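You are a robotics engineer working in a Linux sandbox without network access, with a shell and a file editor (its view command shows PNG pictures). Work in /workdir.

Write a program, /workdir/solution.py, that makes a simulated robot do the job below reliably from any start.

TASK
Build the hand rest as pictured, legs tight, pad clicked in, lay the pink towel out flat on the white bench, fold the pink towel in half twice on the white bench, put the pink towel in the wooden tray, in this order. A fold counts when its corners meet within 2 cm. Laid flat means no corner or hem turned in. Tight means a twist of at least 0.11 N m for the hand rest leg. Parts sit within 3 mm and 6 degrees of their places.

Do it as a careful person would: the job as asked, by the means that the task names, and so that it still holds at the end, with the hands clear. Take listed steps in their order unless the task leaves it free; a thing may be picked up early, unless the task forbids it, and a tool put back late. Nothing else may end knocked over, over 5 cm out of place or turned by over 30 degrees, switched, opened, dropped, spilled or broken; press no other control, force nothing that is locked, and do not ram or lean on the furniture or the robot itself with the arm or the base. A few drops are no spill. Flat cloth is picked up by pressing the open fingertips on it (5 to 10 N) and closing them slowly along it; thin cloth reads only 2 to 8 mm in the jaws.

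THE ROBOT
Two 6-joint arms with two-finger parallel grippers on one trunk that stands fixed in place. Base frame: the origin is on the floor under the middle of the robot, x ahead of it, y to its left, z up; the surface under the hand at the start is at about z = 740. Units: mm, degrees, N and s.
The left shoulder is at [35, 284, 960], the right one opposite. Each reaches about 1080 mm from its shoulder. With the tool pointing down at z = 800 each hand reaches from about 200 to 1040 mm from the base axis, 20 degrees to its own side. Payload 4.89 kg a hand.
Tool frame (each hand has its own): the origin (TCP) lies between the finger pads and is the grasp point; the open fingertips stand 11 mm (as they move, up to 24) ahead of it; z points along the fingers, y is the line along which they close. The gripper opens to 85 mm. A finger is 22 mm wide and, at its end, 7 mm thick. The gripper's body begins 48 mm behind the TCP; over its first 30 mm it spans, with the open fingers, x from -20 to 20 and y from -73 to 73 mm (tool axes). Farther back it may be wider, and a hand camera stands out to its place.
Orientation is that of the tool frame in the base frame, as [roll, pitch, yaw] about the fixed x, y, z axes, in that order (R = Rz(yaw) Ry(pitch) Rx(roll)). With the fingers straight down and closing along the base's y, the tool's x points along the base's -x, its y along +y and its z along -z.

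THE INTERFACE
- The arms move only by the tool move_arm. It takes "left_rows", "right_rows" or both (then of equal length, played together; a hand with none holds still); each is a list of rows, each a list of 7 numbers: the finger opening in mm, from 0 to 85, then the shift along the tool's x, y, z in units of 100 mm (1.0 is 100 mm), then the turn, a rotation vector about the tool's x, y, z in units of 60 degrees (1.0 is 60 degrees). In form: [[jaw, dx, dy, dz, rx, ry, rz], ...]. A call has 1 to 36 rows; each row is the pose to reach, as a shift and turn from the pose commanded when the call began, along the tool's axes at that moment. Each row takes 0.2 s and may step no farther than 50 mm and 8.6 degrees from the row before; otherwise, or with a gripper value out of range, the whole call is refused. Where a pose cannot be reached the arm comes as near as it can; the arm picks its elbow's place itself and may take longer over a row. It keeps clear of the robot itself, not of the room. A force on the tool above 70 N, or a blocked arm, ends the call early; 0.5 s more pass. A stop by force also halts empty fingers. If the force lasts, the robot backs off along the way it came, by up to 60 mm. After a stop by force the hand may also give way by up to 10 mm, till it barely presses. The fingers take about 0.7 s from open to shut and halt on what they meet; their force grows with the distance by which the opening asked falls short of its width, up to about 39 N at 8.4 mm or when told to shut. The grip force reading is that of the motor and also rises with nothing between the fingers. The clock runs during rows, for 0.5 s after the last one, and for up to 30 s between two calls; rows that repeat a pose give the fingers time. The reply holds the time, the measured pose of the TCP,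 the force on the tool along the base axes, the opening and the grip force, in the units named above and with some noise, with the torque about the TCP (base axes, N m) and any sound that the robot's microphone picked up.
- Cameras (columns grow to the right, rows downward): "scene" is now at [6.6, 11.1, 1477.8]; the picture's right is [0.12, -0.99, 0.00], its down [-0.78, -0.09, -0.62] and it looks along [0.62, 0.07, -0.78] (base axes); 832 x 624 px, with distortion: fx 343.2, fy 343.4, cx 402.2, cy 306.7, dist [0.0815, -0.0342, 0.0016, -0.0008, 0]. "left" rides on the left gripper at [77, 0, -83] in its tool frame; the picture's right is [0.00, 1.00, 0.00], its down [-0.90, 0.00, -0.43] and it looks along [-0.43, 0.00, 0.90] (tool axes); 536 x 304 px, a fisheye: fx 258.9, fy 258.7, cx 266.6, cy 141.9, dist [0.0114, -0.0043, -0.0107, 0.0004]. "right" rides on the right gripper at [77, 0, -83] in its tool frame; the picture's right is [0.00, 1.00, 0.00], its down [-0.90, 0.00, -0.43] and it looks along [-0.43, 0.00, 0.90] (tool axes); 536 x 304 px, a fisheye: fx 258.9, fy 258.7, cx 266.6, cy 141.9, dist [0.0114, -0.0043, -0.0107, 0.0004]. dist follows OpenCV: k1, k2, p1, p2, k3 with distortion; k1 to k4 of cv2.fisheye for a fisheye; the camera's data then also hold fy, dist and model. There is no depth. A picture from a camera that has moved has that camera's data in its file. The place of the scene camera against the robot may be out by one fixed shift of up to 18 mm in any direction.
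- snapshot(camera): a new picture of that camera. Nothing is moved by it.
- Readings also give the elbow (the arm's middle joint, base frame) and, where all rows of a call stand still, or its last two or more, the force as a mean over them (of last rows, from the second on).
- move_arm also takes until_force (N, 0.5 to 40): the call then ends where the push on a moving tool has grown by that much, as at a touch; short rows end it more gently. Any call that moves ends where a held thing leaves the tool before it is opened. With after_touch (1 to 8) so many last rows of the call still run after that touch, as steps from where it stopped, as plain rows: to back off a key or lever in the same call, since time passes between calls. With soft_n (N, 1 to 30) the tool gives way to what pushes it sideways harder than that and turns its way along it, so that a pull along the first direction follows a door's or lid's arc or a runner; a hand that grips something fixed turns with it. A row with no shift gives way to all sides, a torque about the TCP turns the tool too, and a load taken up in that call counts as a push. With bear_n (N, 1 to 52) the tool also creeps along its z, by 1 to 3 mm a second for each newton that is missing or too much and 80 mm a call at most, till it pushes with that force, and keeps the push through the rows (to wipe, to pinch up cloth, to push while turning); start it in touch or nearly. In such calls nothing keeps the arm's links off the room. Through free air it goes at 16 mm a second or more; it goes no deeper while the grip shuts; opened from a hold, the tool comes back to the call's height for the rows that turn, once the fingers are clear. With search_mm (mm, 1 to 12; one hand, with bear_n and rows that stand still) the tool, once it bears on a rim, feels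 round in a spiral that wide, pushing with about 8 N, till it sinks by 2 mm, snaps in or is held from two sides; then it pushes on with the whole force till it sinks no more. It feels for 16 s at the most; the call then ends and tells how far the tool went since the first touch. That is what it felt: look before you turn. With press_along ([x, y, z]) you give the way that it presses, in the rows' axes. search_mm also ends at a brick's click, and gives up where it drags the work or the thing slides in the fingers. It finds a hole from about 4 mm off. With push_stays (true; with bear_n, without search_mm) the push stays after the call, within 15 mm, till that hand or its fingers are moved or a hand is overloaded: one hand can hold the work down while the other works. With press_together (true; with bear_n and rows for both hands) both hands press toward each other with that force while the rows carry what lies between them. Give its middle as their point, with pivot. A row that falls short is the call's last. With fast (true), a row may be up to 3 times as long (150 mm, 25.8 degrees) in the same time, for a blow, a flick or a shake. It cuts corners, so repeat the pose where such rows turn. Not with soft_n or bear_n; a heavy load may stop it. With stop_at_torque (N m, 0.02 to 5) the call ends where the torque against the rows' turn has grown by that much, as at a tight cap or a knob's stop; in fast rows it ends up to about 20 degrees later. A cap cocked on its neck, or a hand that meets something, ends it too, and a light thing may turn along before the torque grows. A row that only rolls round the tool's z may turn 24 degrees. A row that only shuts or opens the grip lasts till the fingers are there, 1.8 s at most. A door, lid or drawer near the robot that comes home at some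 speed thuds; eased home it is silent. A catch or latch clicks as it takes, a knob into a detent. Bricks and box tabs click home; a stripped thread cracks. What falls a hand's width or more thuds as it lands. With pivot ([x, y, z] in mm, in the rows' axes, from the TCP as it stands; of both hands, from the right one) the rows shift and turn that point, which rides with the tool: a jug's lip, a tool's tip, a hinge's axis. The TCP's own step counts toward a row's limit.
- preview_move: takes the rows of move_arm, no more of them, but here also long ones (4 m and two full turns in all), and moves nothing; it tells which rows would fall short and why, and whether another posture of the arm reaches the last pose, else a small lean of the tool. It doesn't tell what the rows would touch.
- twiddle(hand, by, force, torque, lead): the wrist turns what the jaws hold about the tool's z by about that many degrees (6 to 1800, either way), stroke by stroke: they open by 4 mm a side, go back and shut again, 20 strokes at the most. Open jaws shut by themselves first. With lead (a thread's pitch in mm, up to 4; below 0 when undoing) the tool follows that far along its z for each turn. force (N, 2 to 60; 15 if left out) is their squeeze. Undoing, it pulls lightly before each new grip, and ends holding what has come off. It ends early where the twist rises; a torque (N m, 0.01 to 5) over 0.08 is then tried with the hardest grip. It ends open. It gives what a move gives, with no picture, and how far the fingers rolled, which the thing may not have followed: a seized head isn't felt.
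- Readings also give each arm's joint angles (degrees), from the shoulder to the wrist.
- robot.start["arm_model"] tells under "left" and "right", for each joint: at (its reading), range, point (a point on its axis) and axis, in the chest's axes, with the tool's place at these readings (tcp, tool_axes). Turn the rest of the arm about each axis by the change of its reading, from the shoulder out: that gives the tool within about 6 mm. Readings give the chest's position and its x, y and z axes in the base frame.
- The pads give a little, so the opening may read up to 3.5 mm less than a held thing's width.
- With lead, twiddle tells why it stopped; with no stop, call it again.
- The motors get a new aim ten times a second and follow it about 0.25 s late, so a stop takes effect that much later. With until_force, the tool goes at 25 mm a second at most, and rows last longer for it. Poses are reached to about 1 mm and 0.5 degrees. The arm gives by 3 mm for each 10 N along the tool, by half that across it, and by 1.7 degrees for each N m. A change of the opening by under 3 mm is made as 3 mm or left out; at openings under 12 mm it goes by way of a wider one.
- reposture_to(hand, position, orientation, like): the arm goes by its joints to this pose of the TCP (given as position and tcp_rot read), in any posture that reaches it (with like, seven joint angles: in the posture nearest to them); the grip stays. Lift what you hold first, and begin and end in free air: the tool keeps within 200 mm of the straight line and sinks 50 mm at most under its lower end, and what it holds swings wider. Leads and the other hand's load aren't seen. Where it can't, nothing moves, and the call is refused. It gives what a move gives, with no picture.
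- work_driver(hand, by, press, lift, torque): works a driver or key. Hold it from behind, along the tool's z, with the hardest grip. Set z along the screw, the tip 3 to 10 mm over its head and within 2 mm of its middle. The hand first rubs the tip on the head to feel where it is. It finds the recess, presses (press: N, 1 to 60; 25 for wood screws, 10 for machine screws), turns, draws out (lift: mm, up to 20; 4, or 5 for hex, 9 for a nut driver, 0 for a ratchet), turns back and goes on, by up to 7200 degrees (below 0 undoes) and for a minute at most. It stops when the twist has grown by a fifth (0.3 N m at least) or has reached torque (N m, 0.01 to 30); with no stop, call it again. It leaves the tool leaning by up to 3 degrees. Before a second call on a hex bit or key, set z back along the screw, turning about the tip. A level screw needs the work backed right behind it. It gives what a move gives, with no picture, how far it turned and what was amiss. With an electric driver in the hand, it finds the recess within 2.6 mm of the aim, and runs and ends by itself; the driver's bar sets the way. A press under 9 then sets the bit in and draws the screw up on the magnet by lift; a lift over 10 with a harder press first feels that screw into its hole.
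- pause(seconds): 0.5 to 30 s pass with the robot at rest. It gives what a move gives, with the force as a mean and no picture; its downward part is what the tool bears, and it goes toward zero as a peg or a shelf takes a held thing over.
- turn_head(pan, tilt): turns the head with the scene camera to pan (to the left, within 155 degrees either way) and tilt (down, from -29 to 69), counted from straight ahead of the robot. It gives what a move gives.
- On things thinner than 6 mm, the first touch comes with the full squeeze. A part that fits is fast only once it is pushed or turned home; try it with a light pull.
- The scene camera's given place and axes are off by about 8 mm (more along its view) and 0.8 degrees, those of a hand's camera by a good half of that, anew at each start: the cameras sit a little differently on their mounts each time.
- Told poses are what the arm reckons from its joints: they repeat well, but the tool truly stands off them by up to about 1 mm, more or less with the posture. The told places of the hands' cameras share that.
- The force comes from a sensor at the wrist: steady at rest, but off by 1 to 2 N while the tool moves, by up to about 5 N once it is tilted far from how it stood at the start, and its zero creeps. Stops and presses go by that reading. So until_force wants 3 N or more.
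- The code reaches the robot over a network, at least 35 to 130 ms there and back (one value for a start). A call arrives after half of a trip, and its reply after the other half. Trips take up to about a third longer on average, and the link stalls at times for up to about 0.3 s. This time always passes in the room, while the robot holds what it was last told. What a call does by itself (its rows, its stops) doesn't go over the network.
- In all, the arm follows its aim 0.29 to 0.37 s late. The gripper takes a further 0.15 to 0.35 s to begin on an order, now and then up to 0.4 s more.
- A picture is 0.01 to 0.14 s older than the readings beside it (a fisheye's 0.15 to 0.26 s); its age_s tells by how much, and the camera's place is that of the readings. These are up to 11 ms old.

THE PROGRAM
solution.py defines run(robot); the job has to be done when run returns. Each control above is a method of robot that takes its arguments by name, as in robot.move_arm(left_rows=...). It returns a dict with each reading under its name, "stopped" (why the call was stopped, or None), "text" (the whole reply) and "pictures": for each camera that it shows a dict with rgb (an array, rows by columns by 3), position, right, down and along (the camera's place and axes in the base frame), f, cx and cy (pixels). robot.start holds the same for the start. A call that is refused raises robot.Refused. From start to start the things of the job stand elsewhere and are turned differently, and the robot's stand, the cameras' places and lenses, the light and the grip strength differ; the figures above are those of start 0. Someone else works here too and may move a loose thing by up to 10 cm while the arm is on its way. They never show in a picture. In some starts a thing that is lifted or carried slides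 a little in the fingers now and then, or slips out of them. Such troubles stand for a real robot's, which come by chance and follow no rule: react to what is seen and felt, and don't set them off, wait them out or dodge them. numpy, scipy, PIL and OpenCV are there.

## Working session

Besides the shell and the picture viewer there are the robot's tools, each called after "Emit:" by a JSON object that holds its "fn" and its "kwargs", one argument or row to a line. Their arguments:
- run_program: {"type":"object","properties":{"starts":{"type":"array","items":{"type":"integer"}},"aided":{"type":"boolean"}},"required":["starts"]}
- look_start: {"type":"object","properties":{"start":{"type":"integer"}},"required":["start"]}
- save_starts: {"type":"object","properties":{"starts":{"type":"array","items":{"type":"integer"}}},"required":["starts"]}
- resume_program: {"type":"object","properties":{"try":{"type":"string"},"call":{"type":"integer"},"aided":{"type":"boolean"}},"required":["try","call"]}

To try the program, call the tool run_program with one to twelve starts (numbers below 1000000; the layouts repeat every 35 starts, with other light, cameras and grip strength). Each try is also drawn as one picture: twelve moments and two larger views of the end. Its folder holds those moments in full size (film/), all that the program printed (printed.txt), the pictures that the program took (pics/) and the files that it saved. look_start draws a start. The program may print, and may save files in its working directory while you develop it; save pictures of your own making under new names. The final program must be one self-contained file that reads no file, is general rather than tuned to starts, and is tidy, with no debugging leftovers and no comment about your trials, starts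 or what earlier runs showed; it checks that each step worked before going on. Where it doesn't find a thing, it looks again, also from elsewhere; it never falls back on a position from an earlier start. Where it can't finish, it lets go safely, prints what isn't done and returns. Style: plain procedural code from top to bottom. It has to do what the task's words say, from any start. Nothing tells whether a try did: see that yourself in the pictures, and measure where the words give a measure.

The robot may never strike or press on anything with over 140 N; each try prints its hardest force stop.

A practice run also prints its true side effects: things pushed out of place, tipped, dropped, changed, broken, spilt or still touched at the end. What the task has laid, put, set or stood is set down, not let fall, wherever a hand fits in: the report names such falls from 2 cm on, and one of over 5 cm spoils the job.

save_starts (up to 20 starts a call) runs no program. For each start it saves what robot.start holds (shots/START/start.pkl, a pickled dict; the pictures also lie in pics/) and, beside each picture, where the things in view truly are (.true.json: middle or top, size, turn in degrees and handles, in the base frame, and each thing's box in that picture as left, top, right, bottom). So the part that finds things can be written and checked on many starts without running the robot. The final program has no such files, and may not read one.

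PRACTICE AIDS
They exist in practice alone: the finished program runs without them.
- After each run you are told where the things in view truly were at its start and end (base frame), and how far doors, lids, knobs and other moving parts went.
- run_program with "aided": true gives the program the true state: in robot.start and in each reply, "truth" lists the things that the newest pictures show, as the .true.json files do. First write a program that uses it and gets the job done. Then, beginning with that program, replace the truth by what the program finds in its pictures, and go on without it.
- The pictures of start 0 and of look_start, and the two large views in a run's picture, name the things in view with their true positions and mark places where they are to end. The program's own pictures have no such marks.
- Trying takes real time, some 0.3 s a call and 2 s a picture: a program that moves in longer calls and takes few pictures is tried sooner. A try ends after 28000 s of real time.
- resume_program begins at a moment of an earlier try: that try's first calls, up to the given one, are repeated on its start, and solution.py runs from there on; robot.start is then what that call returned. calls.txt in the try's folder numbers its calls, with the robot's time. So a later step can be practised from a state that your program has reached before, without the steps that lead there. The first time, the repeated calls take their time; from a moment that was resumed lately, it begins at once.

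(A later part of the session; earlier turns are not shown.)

Emit:
{"fn": "run_program", "kwargs": {
  "starts": [262,270,256,251,264,275,247,258,248,265,272,253],
  "aided": true
}}

```text
start 262: the program ran to its end; ended at 523 s after 274 calls; force stops 0; side effects: none; picture: runs/042_start262/film.png
truly, at the start (base frame, mm): hand rest deck middle [495.0, -147.0, 754.0], turned 0.0 degrees; hand rest leg middle [308.0, -49.0, 780.0], turned -2.0 degrees; hand rest leg middle [369.0, -24.0, 780.0], turned 76.0 degrees; wrist pad middle [472.0, -241.0, 762.0], turned 177.0 degrees; pink towel middle [450.0, 228.0, 768.0], its own corners [[386.0, 324.0, 743.0], [511.0, 234.0, 743.0], [354.0, 156.0, 761.0], [461.0, 354.0, 749.0]], 21% lying open; white bench top [645.0, 190.0, 740.0], turned 90.0 degrees; wooden tray top [459.0, 530.0, 746.0], turned -113.0 degrees; hand rest base middle [495.0, -53.0, 756.0], turned 0.0 degrees; purple work board middle [450.0, -145.0, 747.0], turned -90.0 degrees; wooden tray middle [459.0, 530.0, 754.0], turned -113.0 degrees; leaflet middle [800.0, 539.0, 873.0], turned -90.0 degrees
truly, at the end (base frame, mm): hand rest deck middle [495.0, -147.0, 754.0], turned 0.0 degrees; hand rest leg middle [308.0, -49.0, 780.0], turned -2.0 degrees; hand rest leg middle [369.0, -24.0, 780.0], turned 76.0 degrees; wrist pad middle [472.0, -241.0, 762.0], turned 177.0 degrees; pink towel middle [378.0, 182.0, 754.0], its own corners [[366.0, 233.0, 769.0], [283.0, 232.0, 743.0], [282.0, 234.0, 749.0], [355.0, 245.0, 782.0]], 25% lying open; white bench top [645.0, 190.0, 740.0], turned 90.0 degrees; wooden tray top [459.0, 530.0, 746.0], turned -113.0 degrees; hand rest base middle [495.0, -53.0,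 756.0], turned 0.0 degrees; purple work board middle [450.0, -145.0, 747.0], turned -90.0 degrees; wooden tray middle [459.0, 530.0, 754.0], turned -113.0 degrees

start 270: the program ran to its end; ended at 351 s after 178 calls; force stops 0; side effects: none; picture: runs/042_start270/film.png
truly, at the start (base frame, mm): hand rest deck middle [595.0, -147.0, 754.0], turned 0.0 degrees; hand rest leg middle [413.0, -123.0, 780.0], turned -123.0 degrees; hand rest leg middle [409.0, -28.0, 780.0], turned 66.0 degrees; wrist pad middle [597.0, -289.0, 761.0], turned 6.0 degrees; pink towel middle [556.0, 214.0, 767.0], its own corners [[488.0, 317.0, 743.0], [614.0, 225.0, 743.0], [473.0, 164.0, 743.0], [550.0, 331.0, 754.0]], 21% lying open; white bench top [745.0, 190.0, 740.0], turned 90.0 degrees; wooden tray top [533.0, 546.0, 746.0], turned -67.0 degrees; hand rest base middle [595.0, -53.0, 756.0], turned 0.0 degrees; purple work board middle [550.0, -145.0, 747.0], turned -90.0 degrees; wooden tray middle [533.0, 546.0, 754.0], turned -67.0 degrees
truly, at the end (base frame, mm): hand rest deck middle [595.0, -147.0, 754.0], turned 0.0 degrees; hand rest leg middle [413.0, -123.0, 780.0], turned -123.0 degrees; hand rest leg middle [409.0, -28.0, 780.0], turned 66.0 degrees; wrist pad middle [597.0, -289.0, 761.0], turned 6.0 degrees; pink towel middle [532.0, 557.0, 758.0], its own corners [[431.0, 577.0, 770.0], [418.0, 567.0, 749.0], [410.0, 556.0, 750.0], [423.0, 576.0, 765.0]], 27% lying open; white bench top [745.0, 190.0, 740.0], turned 90.0 degrees; wooden tray top [533.0, 546.0, 746.0], turned -67.0 degrees; wooden tray middle [533.0, 546.0, 754.0], turned -67.0 degrees; purple work board middle [550.0, -145.0, 747.0], turned -90.0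 degrees; hand rest base middle [595.0, -53.0, 756.0], turned 0.0 degrees

start 256: the program ran to its end; ended at 418 s after 209 calls; force stops 0; side effects: none; picture: runs/042_start256/film.png
truly, at the start (base frame, mm): hand rest deck middle [645.0, -197.0, 754.0], turned 0.0 degrees; hand rest leg middle [511.0, -119.0, 780.0], turned -101.0 degrees; hand rest leg middle [489.0, -174.0, 780.0], turned -60.0 degrees; wrist pad middle [675.0, -333.0, 762.0], turned -45.0 degrees; pink towel middle [576.0, 175.0, 765.0], its own corners [[497.0, 268.0, 743.0], [617.0, 181.0, 742.0], [491.0, 104.0, 743.0], [613.0, 286.0, 744.0]], 24% lying open; white bench top [795.0, 140.0, 740.0], turned 90.0 degrees; wooden tray top [610.0, 482.0, 746.0], turned -85.0 degrees; purple work board middle [600.0, -195.0, 747.0], turned -90.0 degrees; hand rest base middle [645.0, -103.0, 756.0], turned 0.0 degrees; wooden tray middle [610.0, 482.0, 754.0], turned -85.0 degrees
truly, at the end (base frame, mm): hand rest deck middle [645.0, -197.0, 754.0], turned 0.0 degrees; hand rest leg middle [511.0, -119.0, 780.0], turned -101.0 degrees; hand rest leg middle [489.0, -174.0, 780.0], turned -60.0 degrees; wrist pad middle [675.0, -333.0, 762.0], turned -45.0 degrees; pink towel middle [613.0, 489.0, 759.0], its own corners [[524.0, 539.0, 771.0], [514.0, 542.0, 749.0], [501.0, 535.0, 750.0], [517.0, 543.0, 768.0]], 26% lying open; white bench top [795.0, 140.0, 740.0], turned 90.0 degrees; wooden tray top [610.0, 482.0, 746.0], turned -85.0 degrees; wooden tray middle [610.0, 482.0, 754.0], turned -85.0 degrees; purple work board middle [600.0, -195.0, 747.0], turned -90.0 degrees; hand rest base middle [645.0, -103.0, 756.0], turned 0.0 degrees; leaflet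 middle [995.0, 473.0, 873.0], turned -103.0 degrees

start 251: the program ran to its end; ended at 478 s after 264 calls; force stops 0; side effects: none; picture: runs/042_start251/film.png
truly, at the start (base frame, mm): hand rest deck middle [445.0, -297.0, 754.0], turned 0.0 degrees; hand rest leg middle [232.0, -243.0, 780.0], turned 58.0 degrees; hand rest leg middle [305.0, -206.0, 780.0], turned 95.0 degrees; wrist pad middle [445.0, -385.0, 762.0], turned 0.0 degrees; pink towel middle [386.0, 30.0, 765.0], its own corners [[301.0, 115.0, 743.0], [424.0, 39.0, 742.0], [307.0, -58.0, 745.0], [421.0, 144.0, 745.0]], 24% lying open; white bench top [595.0, 40.0, 740.0], turned 90.0 degrees; wooden tray top [381.0, 307.0, 746.0], turned -79.0 degrees; wooden tray middle [381.0, 307.0, 754.0], turned -79.0 degrees; purple work board middle [400.0, -295.0, 747.0], turned -90.0 degrees; leaflet middle [805.0, 363.0, 873.0], turned -84.0 degrees; hand rest base middle [445.0, -203.0, 756.0], turned 0.0 degrees
truly, at the end (base frame, mm): hand rest deck middle [445.0, -297.0, 754.0], turned 0.0 degrees; hand rest leg middle [232.0, -243.0, 780.0], turned 58.0 degrees; hand rest leg middle [305.0, -206.0, 780.0], turned 95.0 degrees; wrist pad middle [445.0, -385.0, 762.0], turned 0.0 degrees; pink towel middle [502.0, 9.0, 749.0], its own corners [[359.0, -20.0, 743.0], [643.0, 28.0, 743.0], [659.0, -25.0, 743.0], [328.0, -18.0, 743.0]], 46% lying open; white bench top [595.0, 40.0, 740.0], turned 90.0 degrees; wooden tray top [382.0, 307.0, 746.0], turned -79.0 degrees; purple work board middle [400.0, -295.0, 747.0], turned -90.0 degrees; hand rest base middle [445.0, -203.0, 756.0], turned 0.0 degrees

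start 264: the program ran to its end; ended at 523 s after 270 calls; force stops 0; side effects: none; picture: runs/042_start264/film.png
truly, at the start (base frame, mm): hand rest deck middle [364.0, -250.0, 754.0], turned -2.0 degrees; hand rest leg middle [262.0, -175.0, 780.0], turned -169.0 degrees; hand rest leg middle [321.0, -160.0, 780.0], turned -83.0 degrees; wrist pad middle [445.0, -335.0, 762.0], turned 0.0 degrees; pink towel middle [423.0, 82.0, 766.0], its own corners [[356.0, 181.0, 743.0], [481.0, 95.0, 743.0], [333.0, -25.0, 749.0], [467.0, 195.0, 743.0]], 23% lying open; white bench top [595.0, 90.0, 740.0], turned 90.0 degrees; wooden tray top [399.0, 386.0, 746.0], turned -62.0 degrees; hand rest base middle [445.0, -153.0, 756.0], turned 0.0 degrees; purple work board middle [400.0, -245.0, 747.0], turned -90.0 degrees; leaflet middle [718.0, 432.0, 873.0], turned -99.0 degrees; wooden tray middle [399.0, 386.0, 754.0], turned -62.0 degrees
truly, at the end (base frame, mm): hand rest deck middle [364.0, -250.0, 754.0], turned -2.0 degrees; hand rest leg middle [262.0, -175.0, 780.0], turned -169.0 degrees; hand rest leg middle [321.0, -160.0, 780.0], turned -83.0 degrees; wrist pad middle [445.0, -335.0, 762.0], turned 0.0 degrees; pink towel middle [490.0, -10.0, 747.0], its own corners [[661.0, 69.0, 748.0], [289.0, 35.0, 743.0], [321.0, 70.0, 743.0], [691.0, 15.0, 744.0]], 52% lying open; white bench top [595.0, 90.0, 740.0], turned 90.0 degrees; wooden tray top [399.0, 386.0, 746.0], turned -62.0 degrees; purple work board middle [400.0, -245.0, 747.0], turned -90.0 degrees; hand rest base middle [445.0, -153.0, 756.0], turned 0.0 degrees

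start 275: the program ran to its end; ended at 448 s after 224 calls; force stops 0; side effects: none; picture: runs/042_start275/film.png
truly, at the start (base frame, mm): hand rest deck middle [495.0, -247.0, 754.0], turned 0.0 degrees; hand rest leg middle [360.0, -232.0, 780.0], turned 32.0 degrees; hand rest leg middle [313.0, -164.0, 780.0], turned -73.0 degrees; wrist pad middle [495.0, -335.0, 762.0], turned 0.0 degrees; pink towel middle [444.0, 69.0, 765.0], its own corners [[359.0, 151.0, 743.0], [479.0, 71.0, 742.0], [400.0, 39.0, 772.0], [490.0, 169.0, 745.0]], 23% lying open; white bench top [645.0, 90.0, 740.0], turned 90.0 degrees; wooden tray top [457.0, 451.0, 746.0], turned -59.0 degrees; purple work board middle [450.0, -245.0, 747.0], turned -90.0 degrees; hand rest base middle [495.0, -153.0, 756.0], turned 0.0 degrees; wooden tray middle [457.0, 451.0, 754.0], turned -59.0 degrees
truly, at the end (base frame, mm): hand rest deck middle [495.0, -247.0, 754.0], turned 0.0 degrees; hand rest leg middle [360.0, -232.0, 780.0], turned 32.0 degrees; hand rest leg middle [313.0, -164.0, 780.0], turned -73.0 degrees; wrist pad middle [495.0, -335.0, 762.0], turned 0.0 degrees; pink towel middle [445.0, 456.0, 759.0], its own corners [[349.0, 459.0, 749.0], [347.0, 460.0, 793.0], [333.0, 451.0, 768.0], [331.0, 444.0, 755.0]], 26% lying open; white bench top [645.0, 90.0, 740.0], turned 90.0 degrees; wooden tray top [457.0, 451.0, 746.0], turned -59.0 degrees; wooden tray middle [457.0, 451.0, 754.0], turned -59.0 degrees; purple work board middle [450.0, -245.0, 747.0], turned -90.0 degrees; hand rest base middle [495.0, -153.0, 756.0], turned 0.0 degrees; leaflet middle [841.0, 401.0, 873.0], turned -78.0 degrees

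start 247: the program ran to its end; ended at 429 s after 229 calls; force stops 0; side effects: none; picture: runs/042_start247/film.png
truly, at the start (base frame, mm): hand rest deck middle [595.0, -147.0, 754.0], turned 0.0 degrees; hand rest leg middle [399.0, -132.0, 780.0], turned 21.0 degrees; hand rest leg middle [460.0, -68.0, 780.0], turned 46.0 degrees; wrist pad middle [571.0, -247.0, 762.0], turned 2.0 degrees; pink towel middle [596.0, 203.0, 766.0], its own corners [[525.0, 305.0, 743.0], [652.0, 218.0, 743.0], [514.0, 98.0, 743.0], [648.0, 308.0, 744.0]], 23% lying open; white bench top [745.0, 190.0, 740.0], turned 90.0 degrees; wooden tray top [538.0, 502.0, 746.0], turned -119.0 degrees; wooden tray middle [538.0, 502.0, 754.0], turned -119.0 degrees; purple work board middle [550.0, -145.0, 747.0], turned -90.0 degrees; hand rest base middle [595.0, -53.0, 756.0], turned 0.0 degrees; leaflet middle [885.0, 535.0, 873.0], turned -82.0 degrees
truly, at the end (base frame, mm): hand rest deck middle [595.0, -147.0, 754.0], turned 0.0 degrees; hand rest leg middle [399.0, -132.0, 780.0], turned 21.0 degrees; hand rest leg middle [460.0, -68.0, 780.0], turned 46.0 degrees; wrist pad middle [571.0, -247.0, 762.0], turned 2.0 degrees; pink towel middle [546.0, 505.0, 760.0], its own corners [[482.0, 595.0, 749.0], [473.0, 598.0, 751.0], [480.0, 593.0, 762.0], [496.0, 587.0, 749.0]], 26% lying open; white bench top [745.0, 190.0, 740.0], turned 90.0 degrees; wooden tray top [538.0, 502.0, 746.0], turned -119.0 degrees; wooden tray middle [538.0, 502.0, 754.0], turned -119.0 degrees; purple work board middle [550.0, -145.0, 747.0], turned -90.0 degrees; leaflet middle [885.0, 535.0, 873.0], turned -82.0 degrees; hand rest base middle [595.0, -53.0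, 756.0], turned 0.0 degrees

start 258: the program ran to its end; ended at 505 s after 265 calls; force stops 0; side effects: none; picture: runs/042_start258/film.png
truly, at the start (base frame, mm): hand rest deck middle [545.0, -147.0, 754.0], turned 0.0 degrees; hand rest leg middle [367.0, -184.0, 780.0], turned -60.0 degrees; hand rest leg middle [377.0, -63.0, 780.0], turned 155.0 degrees; wrist pad middle [545.0, -235.0, 762.0], turned 0.0 degrees; pink towel middle [438.0, 238.0, 766.0], its own corners [[356.0, 332.0, 743.0], [488.0, 263.0, 743.0], [380.0, 113.0, 745.0], [449.0, 349.0, 743.0]], 21% lying open; white bench top [695.0, 190.0, 740.0], turned 90.0 degrees; wooden tray top [495.0, 567.0, 746.0], turned -81.0 degrees; purple work board middle [500.0, -145.0, 747.0], turned -90.0 degrees; hand rest base middle [545.0, -53.0, 756.0], turned 0.0 degrees; wooden tray middle [495.0, 567.0, 754.0], turned -81.0 degrees
truly, at the end (base frame, mm): hand rest deck middle [545.0, -147.0, 754.0], turned 0.0 degrees; hand rest leg middle [367.0, -184.0, 780.0], turned -60.0 degrees; hand rest leg middle [377.0, -63.0, 780.0], turned 155.0 degrees; wrist pad middle [545.0, -235.0, 762.0], turned 0.0 degrees; pink towel middle [462.0, 103.0, 747.0], its own corners [[461.0, 163.0, 752.0], [328.0, 126.0, 743.0], [480.0, 304.0, 743.0], [658.0, -12.0, 765.0]], 66% lying open; white bench top [695.0, 190.0, 740.0], turned 90.0 degrees; wooden tray top [495.0, 567.0, 746.0], turned -81.0 degrees; purple work board middle [500.0, -145.0, 747.0], turned -90.0 degrees; hand rest base middle [545.0, -53.0, 756.0], turned 0.0 degrees

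start 248: the program ran to its end; ended at 502 s after 271 calls; force stops 0; side effects: none; picture: runs/042_start248/film.png
truly, at the start (base frame, mm): hand rest deck middle [545.0, -247.0, 754.0], turned 0.0 degrees; hand rest leg middle [347.0, -138.0, 780.0], turned -117.0 degrees; hand rest leg middle [338.0, -262.0, 780.0], turned 152.0 degrees; wrist pad middle [447.0, -351.0, 762.0], turned 0.0 degrees; pink towel middle [468.0, 66.0, 767.0], its own corners [[388.0, 154.0, 743.0], [528.0, 73.0, 743.0], [381.0, -12.0, 743.0], [447.0, 192.0, 750.0]], 23% lying open; white bench top [695.0, 90.0, 740.0], turned 90.0 degrees; wooden tray top [489.0, 362.0, 746.0], turned -105.0 degrees; purple work board middle [500.0, -245.0, 747.0], turned -90.0 degrees; hand rest base middle [545.0, -153.0, 756.0], turned 0.0 degrees; wooden tray middle [489.0, 362.0, 754.0], turned -105.0 degrees; leaflet middle [856.0, 429.0, 873.0], turned -96.0 degrees
truly, at the end (base frame, mm): hand rest deck middle [545.0, -247.0, 754.0], turned 0.0 degrees; hand rest leg middle [347.0, -138.0, 780.0], turned -117.0 degrees; hand rest leg middle [338.0, -262.0, 780.0], turned 152.0 degrees; wrist pad middle [447.0, -351.0, 762.0], turned 0.0 degrees; pink towel middle [529.0, -31.0, 753.0], its own corners [[716.0, 26.0, 743.0], [460.0, -18.0, 768.0], [427.0, -157.0, 759.0], [689.0, 72.0, 747.0]], 38% lying open; white bench top [695.0, 90.0, 740.0], turned 90.0 degrees; wooden tray top [489.0, 361.0, 746.0], turned -105.0 degrees; purple work board middle [500.0, -245.0, 747.0], turned -90.0 degrees; hand rest base middle [545.0, -153.0, 756.0], turned 0.0 degrees

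start 265: the program ran to its end; ended at 554 s after 282 calls; force stops 0; side effects: none; picture: runs/042_start265/film.png
truly, at the start (base frame, mm): hand rest deck middle [645.0, -347.0, 754.0], turned 0.0 degrees; hand rest leg middle [448.0, -301.0, 780.0], turned -171.0 degrees; hand rest leg middle [478.0, -346.0, 780.0], turned -113.0 degrees; wrist pad middle [645.0, -435.0, 762.0], turned 0.0 degrees; pink towel middle [581.0, 39.0, 767.0], its own corners [[504.0, 139.0, 743.0], [637.0, 58.0, 743.0], [499.0, -46.0, 745.0], [621.0, 132.0, 743.0]], 21% lying open; white bench top [795.0, -10.0, 740.0], turned 90.0 degrees; wooden tray top [626.0, 356.0, 746.0], turned -103.0 degrees; purple work board middle [600.0, -345.0, 747.0], turned -90.0 degrees; hand rest base middle [645.0, -253.0, 756.0], turned 0.0 degrees; wooden tray middle [626.0, 356.0, 754.0], turned -103.0 degrees
truly, at the end (base frame, mm): hand rest deck middle [645.0, -347.0, 754.0], turned 0.0 degrees; hand rest leg middle [448.0, -301.0, 780.0], turned -171.0 degrees; hand rest leg middle [478.0, -346.0, 780.0], turned -113.0 degrees; wrist pad middle [645.0, -435.0, 762.0], turned 0.0 degrees; pink towel middle [627.0, -40.0, 743.0], its own corners [[438.0, 100.0, 743.0], [816.0, 91.0, 743.0], [814.0, -182.0, 743.0], [442.0, -179.0, 743.0]], 99% lying open; white bench top [795.0, -10.0, 740.0], turned 90.0 degrees; wooden tray top [626.0, 356.0, 746.0], turned -103.0 degrees; purple work board middle [600.0, -345.0, 747.0], turned -90.0 degrees; hand rest base middle [645.0, -253.0, 756.0], turned 0.0 degrees

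start 272: the program ran to its end; ended at 489 s after 256 calls; force stops 0; side effects: none; picture: runs/042_start272/film.png
truly, at the start (base frame, mm): hand rest deck middle [545.0, -297.0, 754.0], turned 0.0 degrees; hand rest leg middle [402.0, -269.0, 780.0], turned 116.0 degrees; hand rest leg middle [334.0, -224.0, 780.0], turned -33.0 degrees; wrist pad middle [554.0, -422.0, 762.0], turned 35.0 degrees; pink towel middle [455.0, 101.0, 766.0], its own corners [[370.0, 179.0, 743.0], [510.0, 126.0, 743.0], [390.0, -1.0, 743.0], [437.0, 225.0, 751.0]], 19% lying open; white bench top [695.0, 40.0, 740.0], turned 90.0 degrees; wooden tray top [536.0, 348.0, 746.0], turned -85.0 degrees; hand rest base middle [545.0, -203.0, 756.0], turned 0.0 degrees; purple work board middle [500.0, -295.0, 747.0], turned -90.0 degrees; wooden tray middle [536.0, 348.0, 754.0], turned -85.0 degrees; leaflet middle [897.0, 375.0, 873.0], turned -106.0 degrees
truly, at the end (base frame, mm): hand rest deck middle [545.0, -297.0, 754.0], turned 0.0 degrees; hand rest leg middle [402.0, -269.0, 780.0], turned 116.0 degrees; hand rest leg middle [334.0, -224.0, 780.0], turned -33.0 degrees; wrist pad middle [554.0, -422.0, 762.0], turned 35.0 degrees; pink towel middle [531.0, 14.0, 746.0], its own corners [[709.0, 80.0, 743.0], [332.0, 79.0, 744.0], [357.0, 89.0, 743.0], [731.0, 48.0, 743.0]], 53% lying open; white bench top [695.0, 40.0, 740.0], turned 90.0 degrees; wooden tray top [536.0, 348.0, 746.0], turned -85.0 degrees; purple work board middle [500.0, -295.0, 747.0], turned -90.0 degrees; hand rest base middle [545.0, -203.0, 756.0], turned 0.0 degrees

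start 253: the program ran to its end; ended at 494 s after 270 calls; force stops 0; side effects: none; picture: runs/042_start253/film.png
truly, at the start (base frame, mm): hand rest deck middle [545.0, -147.0, 754.0], turned 0.0 degrees; hand rest leg middle [353.0, -61.0, 780.0], turned 144.0 degrees; hand rest leg middle [403.0, -79.0, 780.0], turned -135.0 degrees; wrist pad middle [545.0, -235.0, 762.0], turned 0.0 degrees; pink towel middle [531.0, 248.0, 767.0], its own corners [[478.0, 350.0, 743.0], [591.0, 257.0, 743.0], [446.0, 207.0, 743.0], [534.0, 370.0, 746.0]], 20% lying open; white bench top [695.0, 190.0, 740.0], turned 90.0 degrees; wooden tray top [505.0, 545.0, 746.0], turned -101.0 degrees; leaflet middle [856.0, 559.0, 873.0], turned -92.0 degrees; wooden tray middle [505.0, 545.0, 754.0], turned -101.0 degrees; hand rest base middle [545.0, -53.0, 756.0], turned 0.0 degrees; purple work board middle [500.0, -145.0, 747.0], turned -90.0 degrees
truly, at the end (base frame, mm): hand rest deck middle [545.0, -147.0, 754.0], turned 0.0 degrees; hand rest leg middle [353.0, -61.0, 780.0], turned 144.0 degrees; hand rest leg middle [403.0, -79.0, 780.0], turned -135.0 degrees; wrist pad middle [545.0, -235.0, 762.0], turned 0.0 degrees; pink towel middle [594.0, 84.0, 753.0], its own corners [[412.0, 91.0, 743.0], [761.0, 224.0, 747.0], [574.0, 114.0, 743.0], [454.0, 34.0, 743.0]], 44% lying open; white bench top [695.0, 190.0, 740.0], turned 90.0 degrees; wooden tray top [505.0, 545.0, 746.0], turned -101.0 degrees; purple work board middle [500.0, -145.0, 747.0], turned -90.0 degrees; hand rest base middle [545.0, -53.0, 756.0], turned 0.0 degrees
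```

```bash
cd /workdir && bash dev/R 042
```

```text
## 247 spans: 445 241 247 244 352 
variant -5 -8
f=1 384x145 s14 top57 F1 [-2,6,5] [-2,5,9] yaw 0 vis [[-2,3],[2,2]]
f=2 194x142 s10 top73 F2 w8/6 gap12 spread 18 [[-1,7,5],[-16,8,11],[-2,4,20]] slid [6,-16] 9
f=2 189x135 s11 top81 TR w12 gap0 spread 25 [[-16,3,0],[-25,2,2],[-17,0,13]] off [7,3] 8/-29
## 248 spans: 291 243 161 223 325 340 
variant -16 -8
f=1 388x144 s10 top57 F1 [-5,0,5] [-8,4,14] yaw 0 vis [[-6,-1],[4,2]]
f=2 200x141 s13 top71 F2 w8/11 gap0 spread 25 [[-5,0,5],[-25,-1,7],[-19,-1,19]] slid [9,-7] 6
f=2 192x132 s6 top78 TR w12 gap0 spread 26 [[-16,-3,0],[-26,1,0],[-25,-2,10]] off [2,2] 1/-15
## 251 spans: 417 230 152 122 216 0 
variant -5 -16
f=1 383x146 s10 top58 F1 [-4,7,5] [-4,6,6] yaw 0 vis [[-2,4],[4,2]]
f=2 194x144 s10 top75 F2 w9/7 gap18 spread 12 [[-4,7,5],[-5,7,21],[5,2,26]] slid [7,-10] 5
f=2 184x138 s13 top84 TR w13 gap14 spread 16 [[3,6,1],[-2,12,24],[13,9,34]] off [2,9] 9/11
## 253 spans: 322 352 0 235 231 225 
      #49 t100 {} l [669.4,96.9,828.7] F[0.9,-0.5,-0.6] w6.0 r [354.7,97.6,829.1] F[-0.4,0.1,1.2] w0.0 stopped in row 8 (right hand): the held thing left the tool; the commanded pose is now 
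variant -16 -16
f=1 385x147 s11 top53 F1 [-4,6,4] [-4,2,5] yaw 0 vis [[-4,4],[4,0]]
f=2 197x145 s10 top70 F2 w6/8 gap16 spread 17 [[-3,5,5],[-8,5,11],[9,7,18]] slid [2,-8] 7
f=2 198x137 s18 top86 TR w16 gap19 spread 23 [[-15,-5,0],[-11,3,9],[6,5,17]] off [0,7] 6/-11
## 256 spans: 451 443 208 244 
variant -16 -8
f=1 388x143 s10 top56 F1 [-8,3,3] [-8,5,3] yaw 1 vis [[-7,1],[4,2]]
f=2 198x142 s8 top70 F2 w9/7 gap16 spread 16 [[-9,3,4],[0,4,19],[7,-3,21]] slid [-1,-12] 8
f=None 199x135 s24 top85 TR w14 gap24 spread 23 [[-14,-5,1],[3,1,19],[10,-4,22]] off [-1,4] 2/5
## 258 spans: 452 225 167 130 0 216 338 
variant -10 -16
f=1 385x146 s13 top57 F1 [-8,7,5] [-4,3,10] yaw 0 vis [[-4,4],[5,3]]
f=2 198x146 s10 top70 F2 w7/9 gap6 spread 20 [[-7,8,5],[-18,9,14],[-3,13,22]] slid [-1,-12] 9
      #199 t380 {} l [521.6,253.9,1159.8] F[0.5,0.0,-1.0] w4.0 r [348.2,119.5,1159.1] F[0.6,0.4,-0.3] w0.0 stopped in row 7 (right hand): the held thing left the tool; the commanded pose is 
## 262 spans: 439 220 218 174 224 221 202 229 
variant -5 -8
f=1 383x146 s8 top55 F1 [-1,2,6] [-2,2,8] yaw 0 vis [[-3,1],[1,2]]
f=None 182x141 s8 top86 F2 w8/7 gap29 spread 84 [[-1,2,6],[73,2,39],[82,-12,26]] slid [2,-14] 9
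## 264 spans: 441 227 156 304 351 371 
variant -10 -8
f=1 388x146 s11 top57 F1 [-7,6,5] [-8,5,14] yaw 0 vis [[-4,3],[0,1]]
f=2 197x145 s17 top71 F2 w8/7 gap4 spread 25 [[-7,5,4],[-24,7,4],[-19,1,16]] slid [6,-15] 8
f=2 191x135 s10 top79 TR w14 gap0 spread 21 [[-13,0,0],[-20,8,2],[-15,3,13]] off [1,-2] 3/28
## 265 spans: 450 239 0 369 117 348 
variant -5 -16
f=1 384x146 s11 top57 F1 [-5,9,5] [-4,6,10] yaw 0 vis [[-5,4],[4,2]]
f=2 196x144 s9 top71 F2 w7/6 gap10 spread 14 [[-6,8,6],[-12,6,17],[2,4,23]] slid [-3,-13] 10
f=2 193x136 s14 top80 TR w13 gap16 spread 16 [[-9,3,3],[-8,3,10],[7,1,23]] off [-1,11] 4/-13
      #169 t334 {} l [554.6,388.6,926.0] F[-0.1,-0.1,0.1] w40.0 r [544.3,235.5,923.2] F[0.2,-0.9,-0.3] w40.5 stopped in row 25 (left hand): the arm was blocked (forearm on something outside)
## 270 spans: 0 387 231 
variant -10 -16
f=1 385x144 s9 top55 F1 [-6,3,5] [-6,6,6] yaw 1 vis [[-4,3],[5,3]]
f=2 195x144 s8 top71 F2 w10/10 gap15 spread 16 [[-7,4,5],[0,5,17],[9,2,22]] slid [1,-8] 6
f=None 199x132 s17 top80 TR w14 gap27 spread 30 [[-12,-6,1],[9,6,16],[16,3,21]] off [-2,8] 5/23
## 272 spans: 120 139 348 243 203 364 118 
variant -10 -8
f=1 385x144 s11 top53 F1 [-1,4,5] [-3,0,10] yaw 0 vis [[-2,4],[0,2]]
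f=None 181x147 s12 top94 F2 w8/6 gap37 spread 74 [[-1,4,5],[65,11,51],[72,11,42]] slid [3,-17] 7
## 275 spans: 368 223 219 188 221 
variant -16 -16
f=1 385x145 s10 top54 F1 [-3,7,10] [-3,5,10] yaw 0 vis [[-6,6],[4,4]]
f=2 195x142 s9 top72 F2 w8/7 gap12 spread 14 [[-3,6,9],[-6,4,18],[8,0,29]] slid [1,-10] 7
f=2 187x134 s14 top93 TR w14 gap22 spread 23 [[-23,-1,6],[-18,4,19],[-1,2,44]] off [-4,8] 8/31
```

```bash
cd /workdir; wc -l src/*.py; cat src/e_fold.py
```

```text
  196 src/a_motion.py
  214 src/b_vision.py
  235 src/c_rest.py
  261 src/d_cloth.py
  135 src/e_fold.py
   30 src/z_run.py
 1071 total


# ---------------------------------------------------------------- folding

TRIM = {'twist': 0, 'off': 79, 'z': 799, 'tl': -12}


def square_corners(rim):
    """The corners of a towel that lies as a rectangle: near right, far right, far left, near left."""
    yaw = rectangle(rim)[0][2]
    points = np.array([corner['point'] for corner in corners_of(rim)])
    return np.array([points[np.argmax(points @ way(yaw + turn))] for turn in (-135, -45, 45, 135)])


def left_corners(rim):
    """The near and the far end of the towel's left edge, each as a place that looks along this edge."""
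    _, _, far, near = square_corners(rim)
    return [np.r_[corner, bearing(far - near)] for corner in (near, far)]


def hem_gap(rim):
    """How far the top layer ends short of the open corner. Seen from close by, each hem casts a dark line."""
    corner, _ = left_corners(rim)
    picture = look('left', beside(corner, 27, -40), 175, corner[2], 20)
    along, across = np.split(grid((65, -60), (85, 45), 0.5), 2, -1)
    view = top_view(picture, beside(corner, along, across), floor_under(rim.mean(0)) + 24)
    depth = 0.5 * np.cumsum(is_pink(view), 0) + 0.15 * across[..., 0]
    shade = cv2.GaussianBlur(np.log(view.sum(2) + 0.01), (0, 0), 4, sigmaY=2)
    lines = (shade[:-12] + shade[12:]) / 2 - shade[6:-6] > 0.2
    return depth[6:-6][lines].max(initial=0)


def folds_in(rim):
    """How often the towel is neatly folded in half; None if it lies any other way."""
    _, size, shortfall = rectangle(rim)
    if lies_flat(rim):
        return 0
    if abs(size - DOUBLED).max() < 10 and shortfall < 20:
        return 1
    if abs(size - QUARTERED).max() < 14 and shortfall < 24 and hem_gap(rim) < 22:
        return 2
    return None


def put_back(hands):
    if hands:
        move({hand: [shifted(aim(hand), [0, 0, -25])] for hand in hands}, step=15)
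        release(hands)


def fold_lengthwise(rim):
    """Lifts the flat towel by both ends of its middle line. The long hems touch down first and are dragged straight."""
    corners = square_corners(rim)
    near, far = corners[[0, 3]].mean(0), corners[[1, 2]].mean(0)
    line = np.r_[near, bearing(far - near)]
    spots = dict(zip(HANDS if lane()[1] < 60 else HANDS[::-1], (20, distance(near, far) - 20)))
    hands = pinch({hand: tips_at(pose(beside(line, along), 747, line[2] + TRIM['twist']), 40) for hand, along in spots.items()}, rim)
    if len(hands) < 2:
        put_back(hands)
        return
    stages = [(20, 925, 0), (150, 925, 42), (150, 879, 42), (65, 837, 42), (20, 815, 42), (-30, 755, 42)]
    carry({hand: [tips_at(pose(lane(along, across), z, 0, 0, lean)) for across, z, lean in stages]
           for hand, along in spots.items()}, 18)
    release(hands)


def hem_poses(corner, along, z, lean, stagger=0, opening=0):
    """Both hands on the short hems of the doubled towel. The left one closes along them, so that they spring flat."""
    return {'left': tips_at(pose(beside(corner, along, -22), z, corner[2], lean), opening),
            'right': tips_at(pose(beside(corner, along - stagger, -124), z, corner[2] - 90, -19, lean), opening)}


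def fold_across(rim):
    """Takes the far end of the doubled towel over to the near end. Let go short of it, the hems unroll onto it."""
    near, far = left_corners(rim)
    hands = pinch(hem_poses(far, -10, 750, 0, 12, 40), rim)
    if len(hands) < 2 or reading('left', 'width') < 5:
        put_back(hands)
        return
    near[:2] = beside(near, 0, -3)
    stages = [hem_poses(far, -60, 835, 0, 12), hem_poses(far, -150, 870, 10, 6), hem_poses(far, -215, 850, 15),
              hem_poses(near, TRIM['off'] + 25, 802, 15), hem_poses(near, TRIM['off'], 772, 15)]
    carry({hand: [stage[hand] for stage in stages] for hand in hands}, 18)
    release(hands)


def over_tray(along, z, lean=0):
    return tips_at(pose(beside(state['tray'], along, 26), z, state['tray'][2] - 94, -12, lean))


def put_in_tray(rim):
    """Takes the folded towel by all its short hems at once, which keeps them together, and draws it into the tray.

    They are let go with room to spring flat. Tells whether the towel then lies folded in the tray.
    """
    right, _, _, left = square_corners(rim)
    hems = np.r_[left, bearing(right - left)]
    grip, *lift = (tips_at(pose(beside(hems, 42, inset), z, hems[2], -12, 8), 70)
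                   for inset, z in ((34, 750), (74, 850), (144, 975)))
    hands = pinch({'left': grip}, rim, 70)
    if not hands or reading('left', 'width') < 11:
        put_back(hands)
        return False
    carry({'left': [*lift, over_tray(100, 985)]}, 18)
    state['tray'] = find_tray()
    carry({'left': [over_tray(100, 966), over_tray(100, 891), over_tray(41, 861), over_tray(-4, 815, TRIM['tl']),
                    over_tray(-28, TRIM['z'], TRIM['tl'])]}, 18)
    release(hands, 70)
    rim = find_towel(state['tray'][:2])
    state['tray'] = find_tray()
    return folds_in(rim) == 2 and outside_block(rim, state['tray'], TRAY).max() < 0


def in_lane(rim):
    return outside_block(rim, np.r_[lane(205), 0], (470, 370)).max() < 0 and abs(rectangle(rim)[0][2]) < 25


def fold_and_put_away():
    """Each look at the towel decides the next move. A fold that has come out badly is spread out and made anew."""
    tried, expected = [], 0
    for _ in range(40):
        rim = find_towel(lane(170))
        folds = folds_in(rim) if in_lane(rim) else None
        if folds is None or folds > expected:
            state['done'], expected = 1, 0
            spread_out(rim, tried)
        elif folds < 2:
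            state['done'], expected = 2, folds + 1
            (fold_lengthwise, fold_across)[folds](rim)
            step_aside(HANDS)
        else:
            state['done'] = 3
            if put_in_tray(rim):
                return
    raise RuntimeError('the towel does not come right')
```

```bash
cd /workdir; cat src/z_run.py; cat dev/v4.py; cat dev/r4.py; cat dev/build.sh; cat dev/R; ls dev
```

```text
# ---------------------------------------------------------------- the job

def give_up(trouble):
    """Sets down whatever the hands hold, takes them clear, and says what is left to do."""
    print(f'Stopped: {trouble}. Not done: {", ".join(STEPS[state["done"]:]) or "take the hands clear"}.')
    try:
        loaded = [hand for hand in HANDS if state['opening'][hand] == 0]
        if loaded:
            move({hand: [np.r_[aim(hand)[:2], 775, aim(hand)[3:]]] for hand in loaded}, step=5, until_force=5)
            release(loaded, 85)
        park(*HANDS)
    except (RuntimeError, state['robot'].Refused) as more:
        print(f'The hands are not clear: {more}.')


def run(robot):
    begin(robot)
    try:
        survey()
        build_hand_rest()
        state['done'] = 1
        state['tray'] = find_tray()
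        fold_and_put_away()
        state['done'] = len(STEPS)
        park(*HANDS)
        print('The job is done.')
    except (RuntimeError, robot.Refused) as trouble:
        give_up(trouble)
LENIENT = True
LAYOUTS = [17, 25, 11, 6, 19, 30, 2, 13, 3, 20, 27, 8]
_hg = hem_gap
def hem_gap(rim):
    state['gap'] = g = _hg(rim); return g
def variant(V):
    TRIM['twist'] = [-5, -10, -16][V % 3]; TRIM.update([dict(z=797, tl=-8), dict(z=802, tl=-16)][V % 2])
    print('RESULT variant', TRIM['twist'], TRIM['tl'])
def run(robot):
    begin(_Robot(robot))
    try:
        survey(); state['rest'] = np.r_[state['board'][:2] + [45, 92], 0]; state['tray'] = find_tray()
        state['V'] = int(np.argmin([distance(state['tray'], STARTS[s]) for s in LAYOUTS]))
        while True:
            fold_and_put_away()
            if _time.time() - _t0 > 60 * (_LIMIT[0] - 10): break
    except (RuntimeError, robot.Refused) as t: give_up(t)
_fi = folds_in; _t0 = _time.time(); _LIMIT = [34]; _cycle = [0]
def folds_in(rim):
    f = _fi(rim); t = _json.loads(open('towel.jsonl').readlines()[-1])[1]; C = np.array(t['own_corners'])
    place, size, short = rectangle.__wrapped__(rim); D = np.linalg.norm(C[:, None, :2] - C[:, :2], axis=2)
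    msg = f'RESULT f={f} {size[0]:.0f}x{size[1]:.0f} s{short:.0f} top{t["top_z"]-700:.0f}'
    last = state.pop('last', None); a = place[2]; R = np.array([[*way(a), 0], [*way(a+90), 0], [0, 0, 1]]); J = lambda v: _json.dumps(np.round(v).astype(int).tolist()).replace(' ', '')
    if last == 'fold_lengthwise':
        o = np.lexsort((C[:, 2], C[:, 0] > C[:, 0].mean())); state['order'] = o[[0, 1, 3, 2]]; msg += f' F1 {J(R @ (C[o[1]]-C[o[0]]))} {J(R @ (C[o[3]]-C[o[2]]))} yaw {a:.0f}'; state['near0'] = C[o[0]]
        if LENIENT and f is None and 375 < size[0] < 405 and size[1] < 156 and short < 28: f = 1
        if f == 1: msg += ' vis ' + J((square_corners(rim)[[3, 2]] - [C[o[:2], :2].mean(0), C[o[2:], :2].mean(0)]) @ R[:2, :2].T)
    elif last in ('fold_across', 'put_in_tray'):
        K = C[state['order']]; tr = state['tray']
        msg += f' {"F2" if last == "fold_across" else "TR"} w{state.get("widths")} gap{state.pop("gap", -1):.0f} spread {D.max():.0f} ' + J(((K - K[0]) @ R.T)[1:])
        msg += f' off {J(R[:2, :2] @ (place - tr)[:2])} {wrap(a - tr[2], 180):.0f}/{tr[2]:.0f}' if last == 'put_in_tray' else f' slid {J(R[:2] @ (K[0] - state["near0"]))} {a:.0f}'
        if LENIENT and f is None and D.max() < 60 and size[0] < 240 and short < 45: f = 2
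    if last not in ('spread_out', None): print(msg)
    return f
def _mark(name):
    f = globals()[name]
    def g(*a):
        if _time.time() - _t0 > 60 * _LIMIT[0] and name in ('spread_out', 'fold_lengthwise'): raise RuntimeError('dev time limit')
        if name == 'fold_lengthwise': variant(state['V'] + _cycle[0] * 5); _cycle[0] += 1
        state['last'] = name; return f(*a)
    globals()[name] = g
for _name in ('spread_out', 'fold_lengthwise', 'fold_across', 'put_in_tray'): _mark(_name)
_pinch = pinch
def pinch(poses, *a, **k):
    r = _pinch(poses, *a, **k); state['widths'] = '/'.join('%.0f' % reading(h, 'width') for h in poses); return r
_gu = give_up
def give_up(t):
    if 'dev time' not in str(t): print('RESULT GIVEUP', _tb.format_exc()[-600:]); _print('GIVEUP', t); _gu(t)
#!/bin/bash
cd /workdir
if [ -z "$1" ]; then cat src/[a-z]_*.py > solution.py; else (cat src/[a-z]_*.py dev/hook.py; for f in "$@"; do cat dev/$f.py; done) > solution.py; fi
python3 dev/check.py
#!/bin/bash
for r in /workdir/runs/$1_start*; do echo "## ${r##*start} spans: $(grep -h '^ *hold_up' $r/log.txt | awk '{printf "%d ", $NF}')"; grep -h "RESULT\|blocked\|fell short\|left the\|Error" $r/log.txt | sed "s/RESULT //; s/'//g; s/, spine.*}//" | cut -c1-190; done
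L
N
Q
R
V
X
Y
build.sh
carries.py
check.py
crop.py
d1.py
d2.py
draw.py
e1.py
e2.py
e3.py
e4.py
e5.py
e6.py
ed.py
hook.py
lib0.py
lib1.py
logp.py
mock.py
mont.py
off.py
pick.py
q.py
r1.py
r2.py
r3.py
r4.py
seq.py
tl.py
v1.py
v2.py
v3.py
v4.py
vis0.py
which.py
x1.py
x2.py
x3.py
x4.py
x5.py
x6.py
x7.py
x8.py
xlib.py
y1.py
y2.py
y3.py
y4.py
y5.py
y6.py
ylib.py
```

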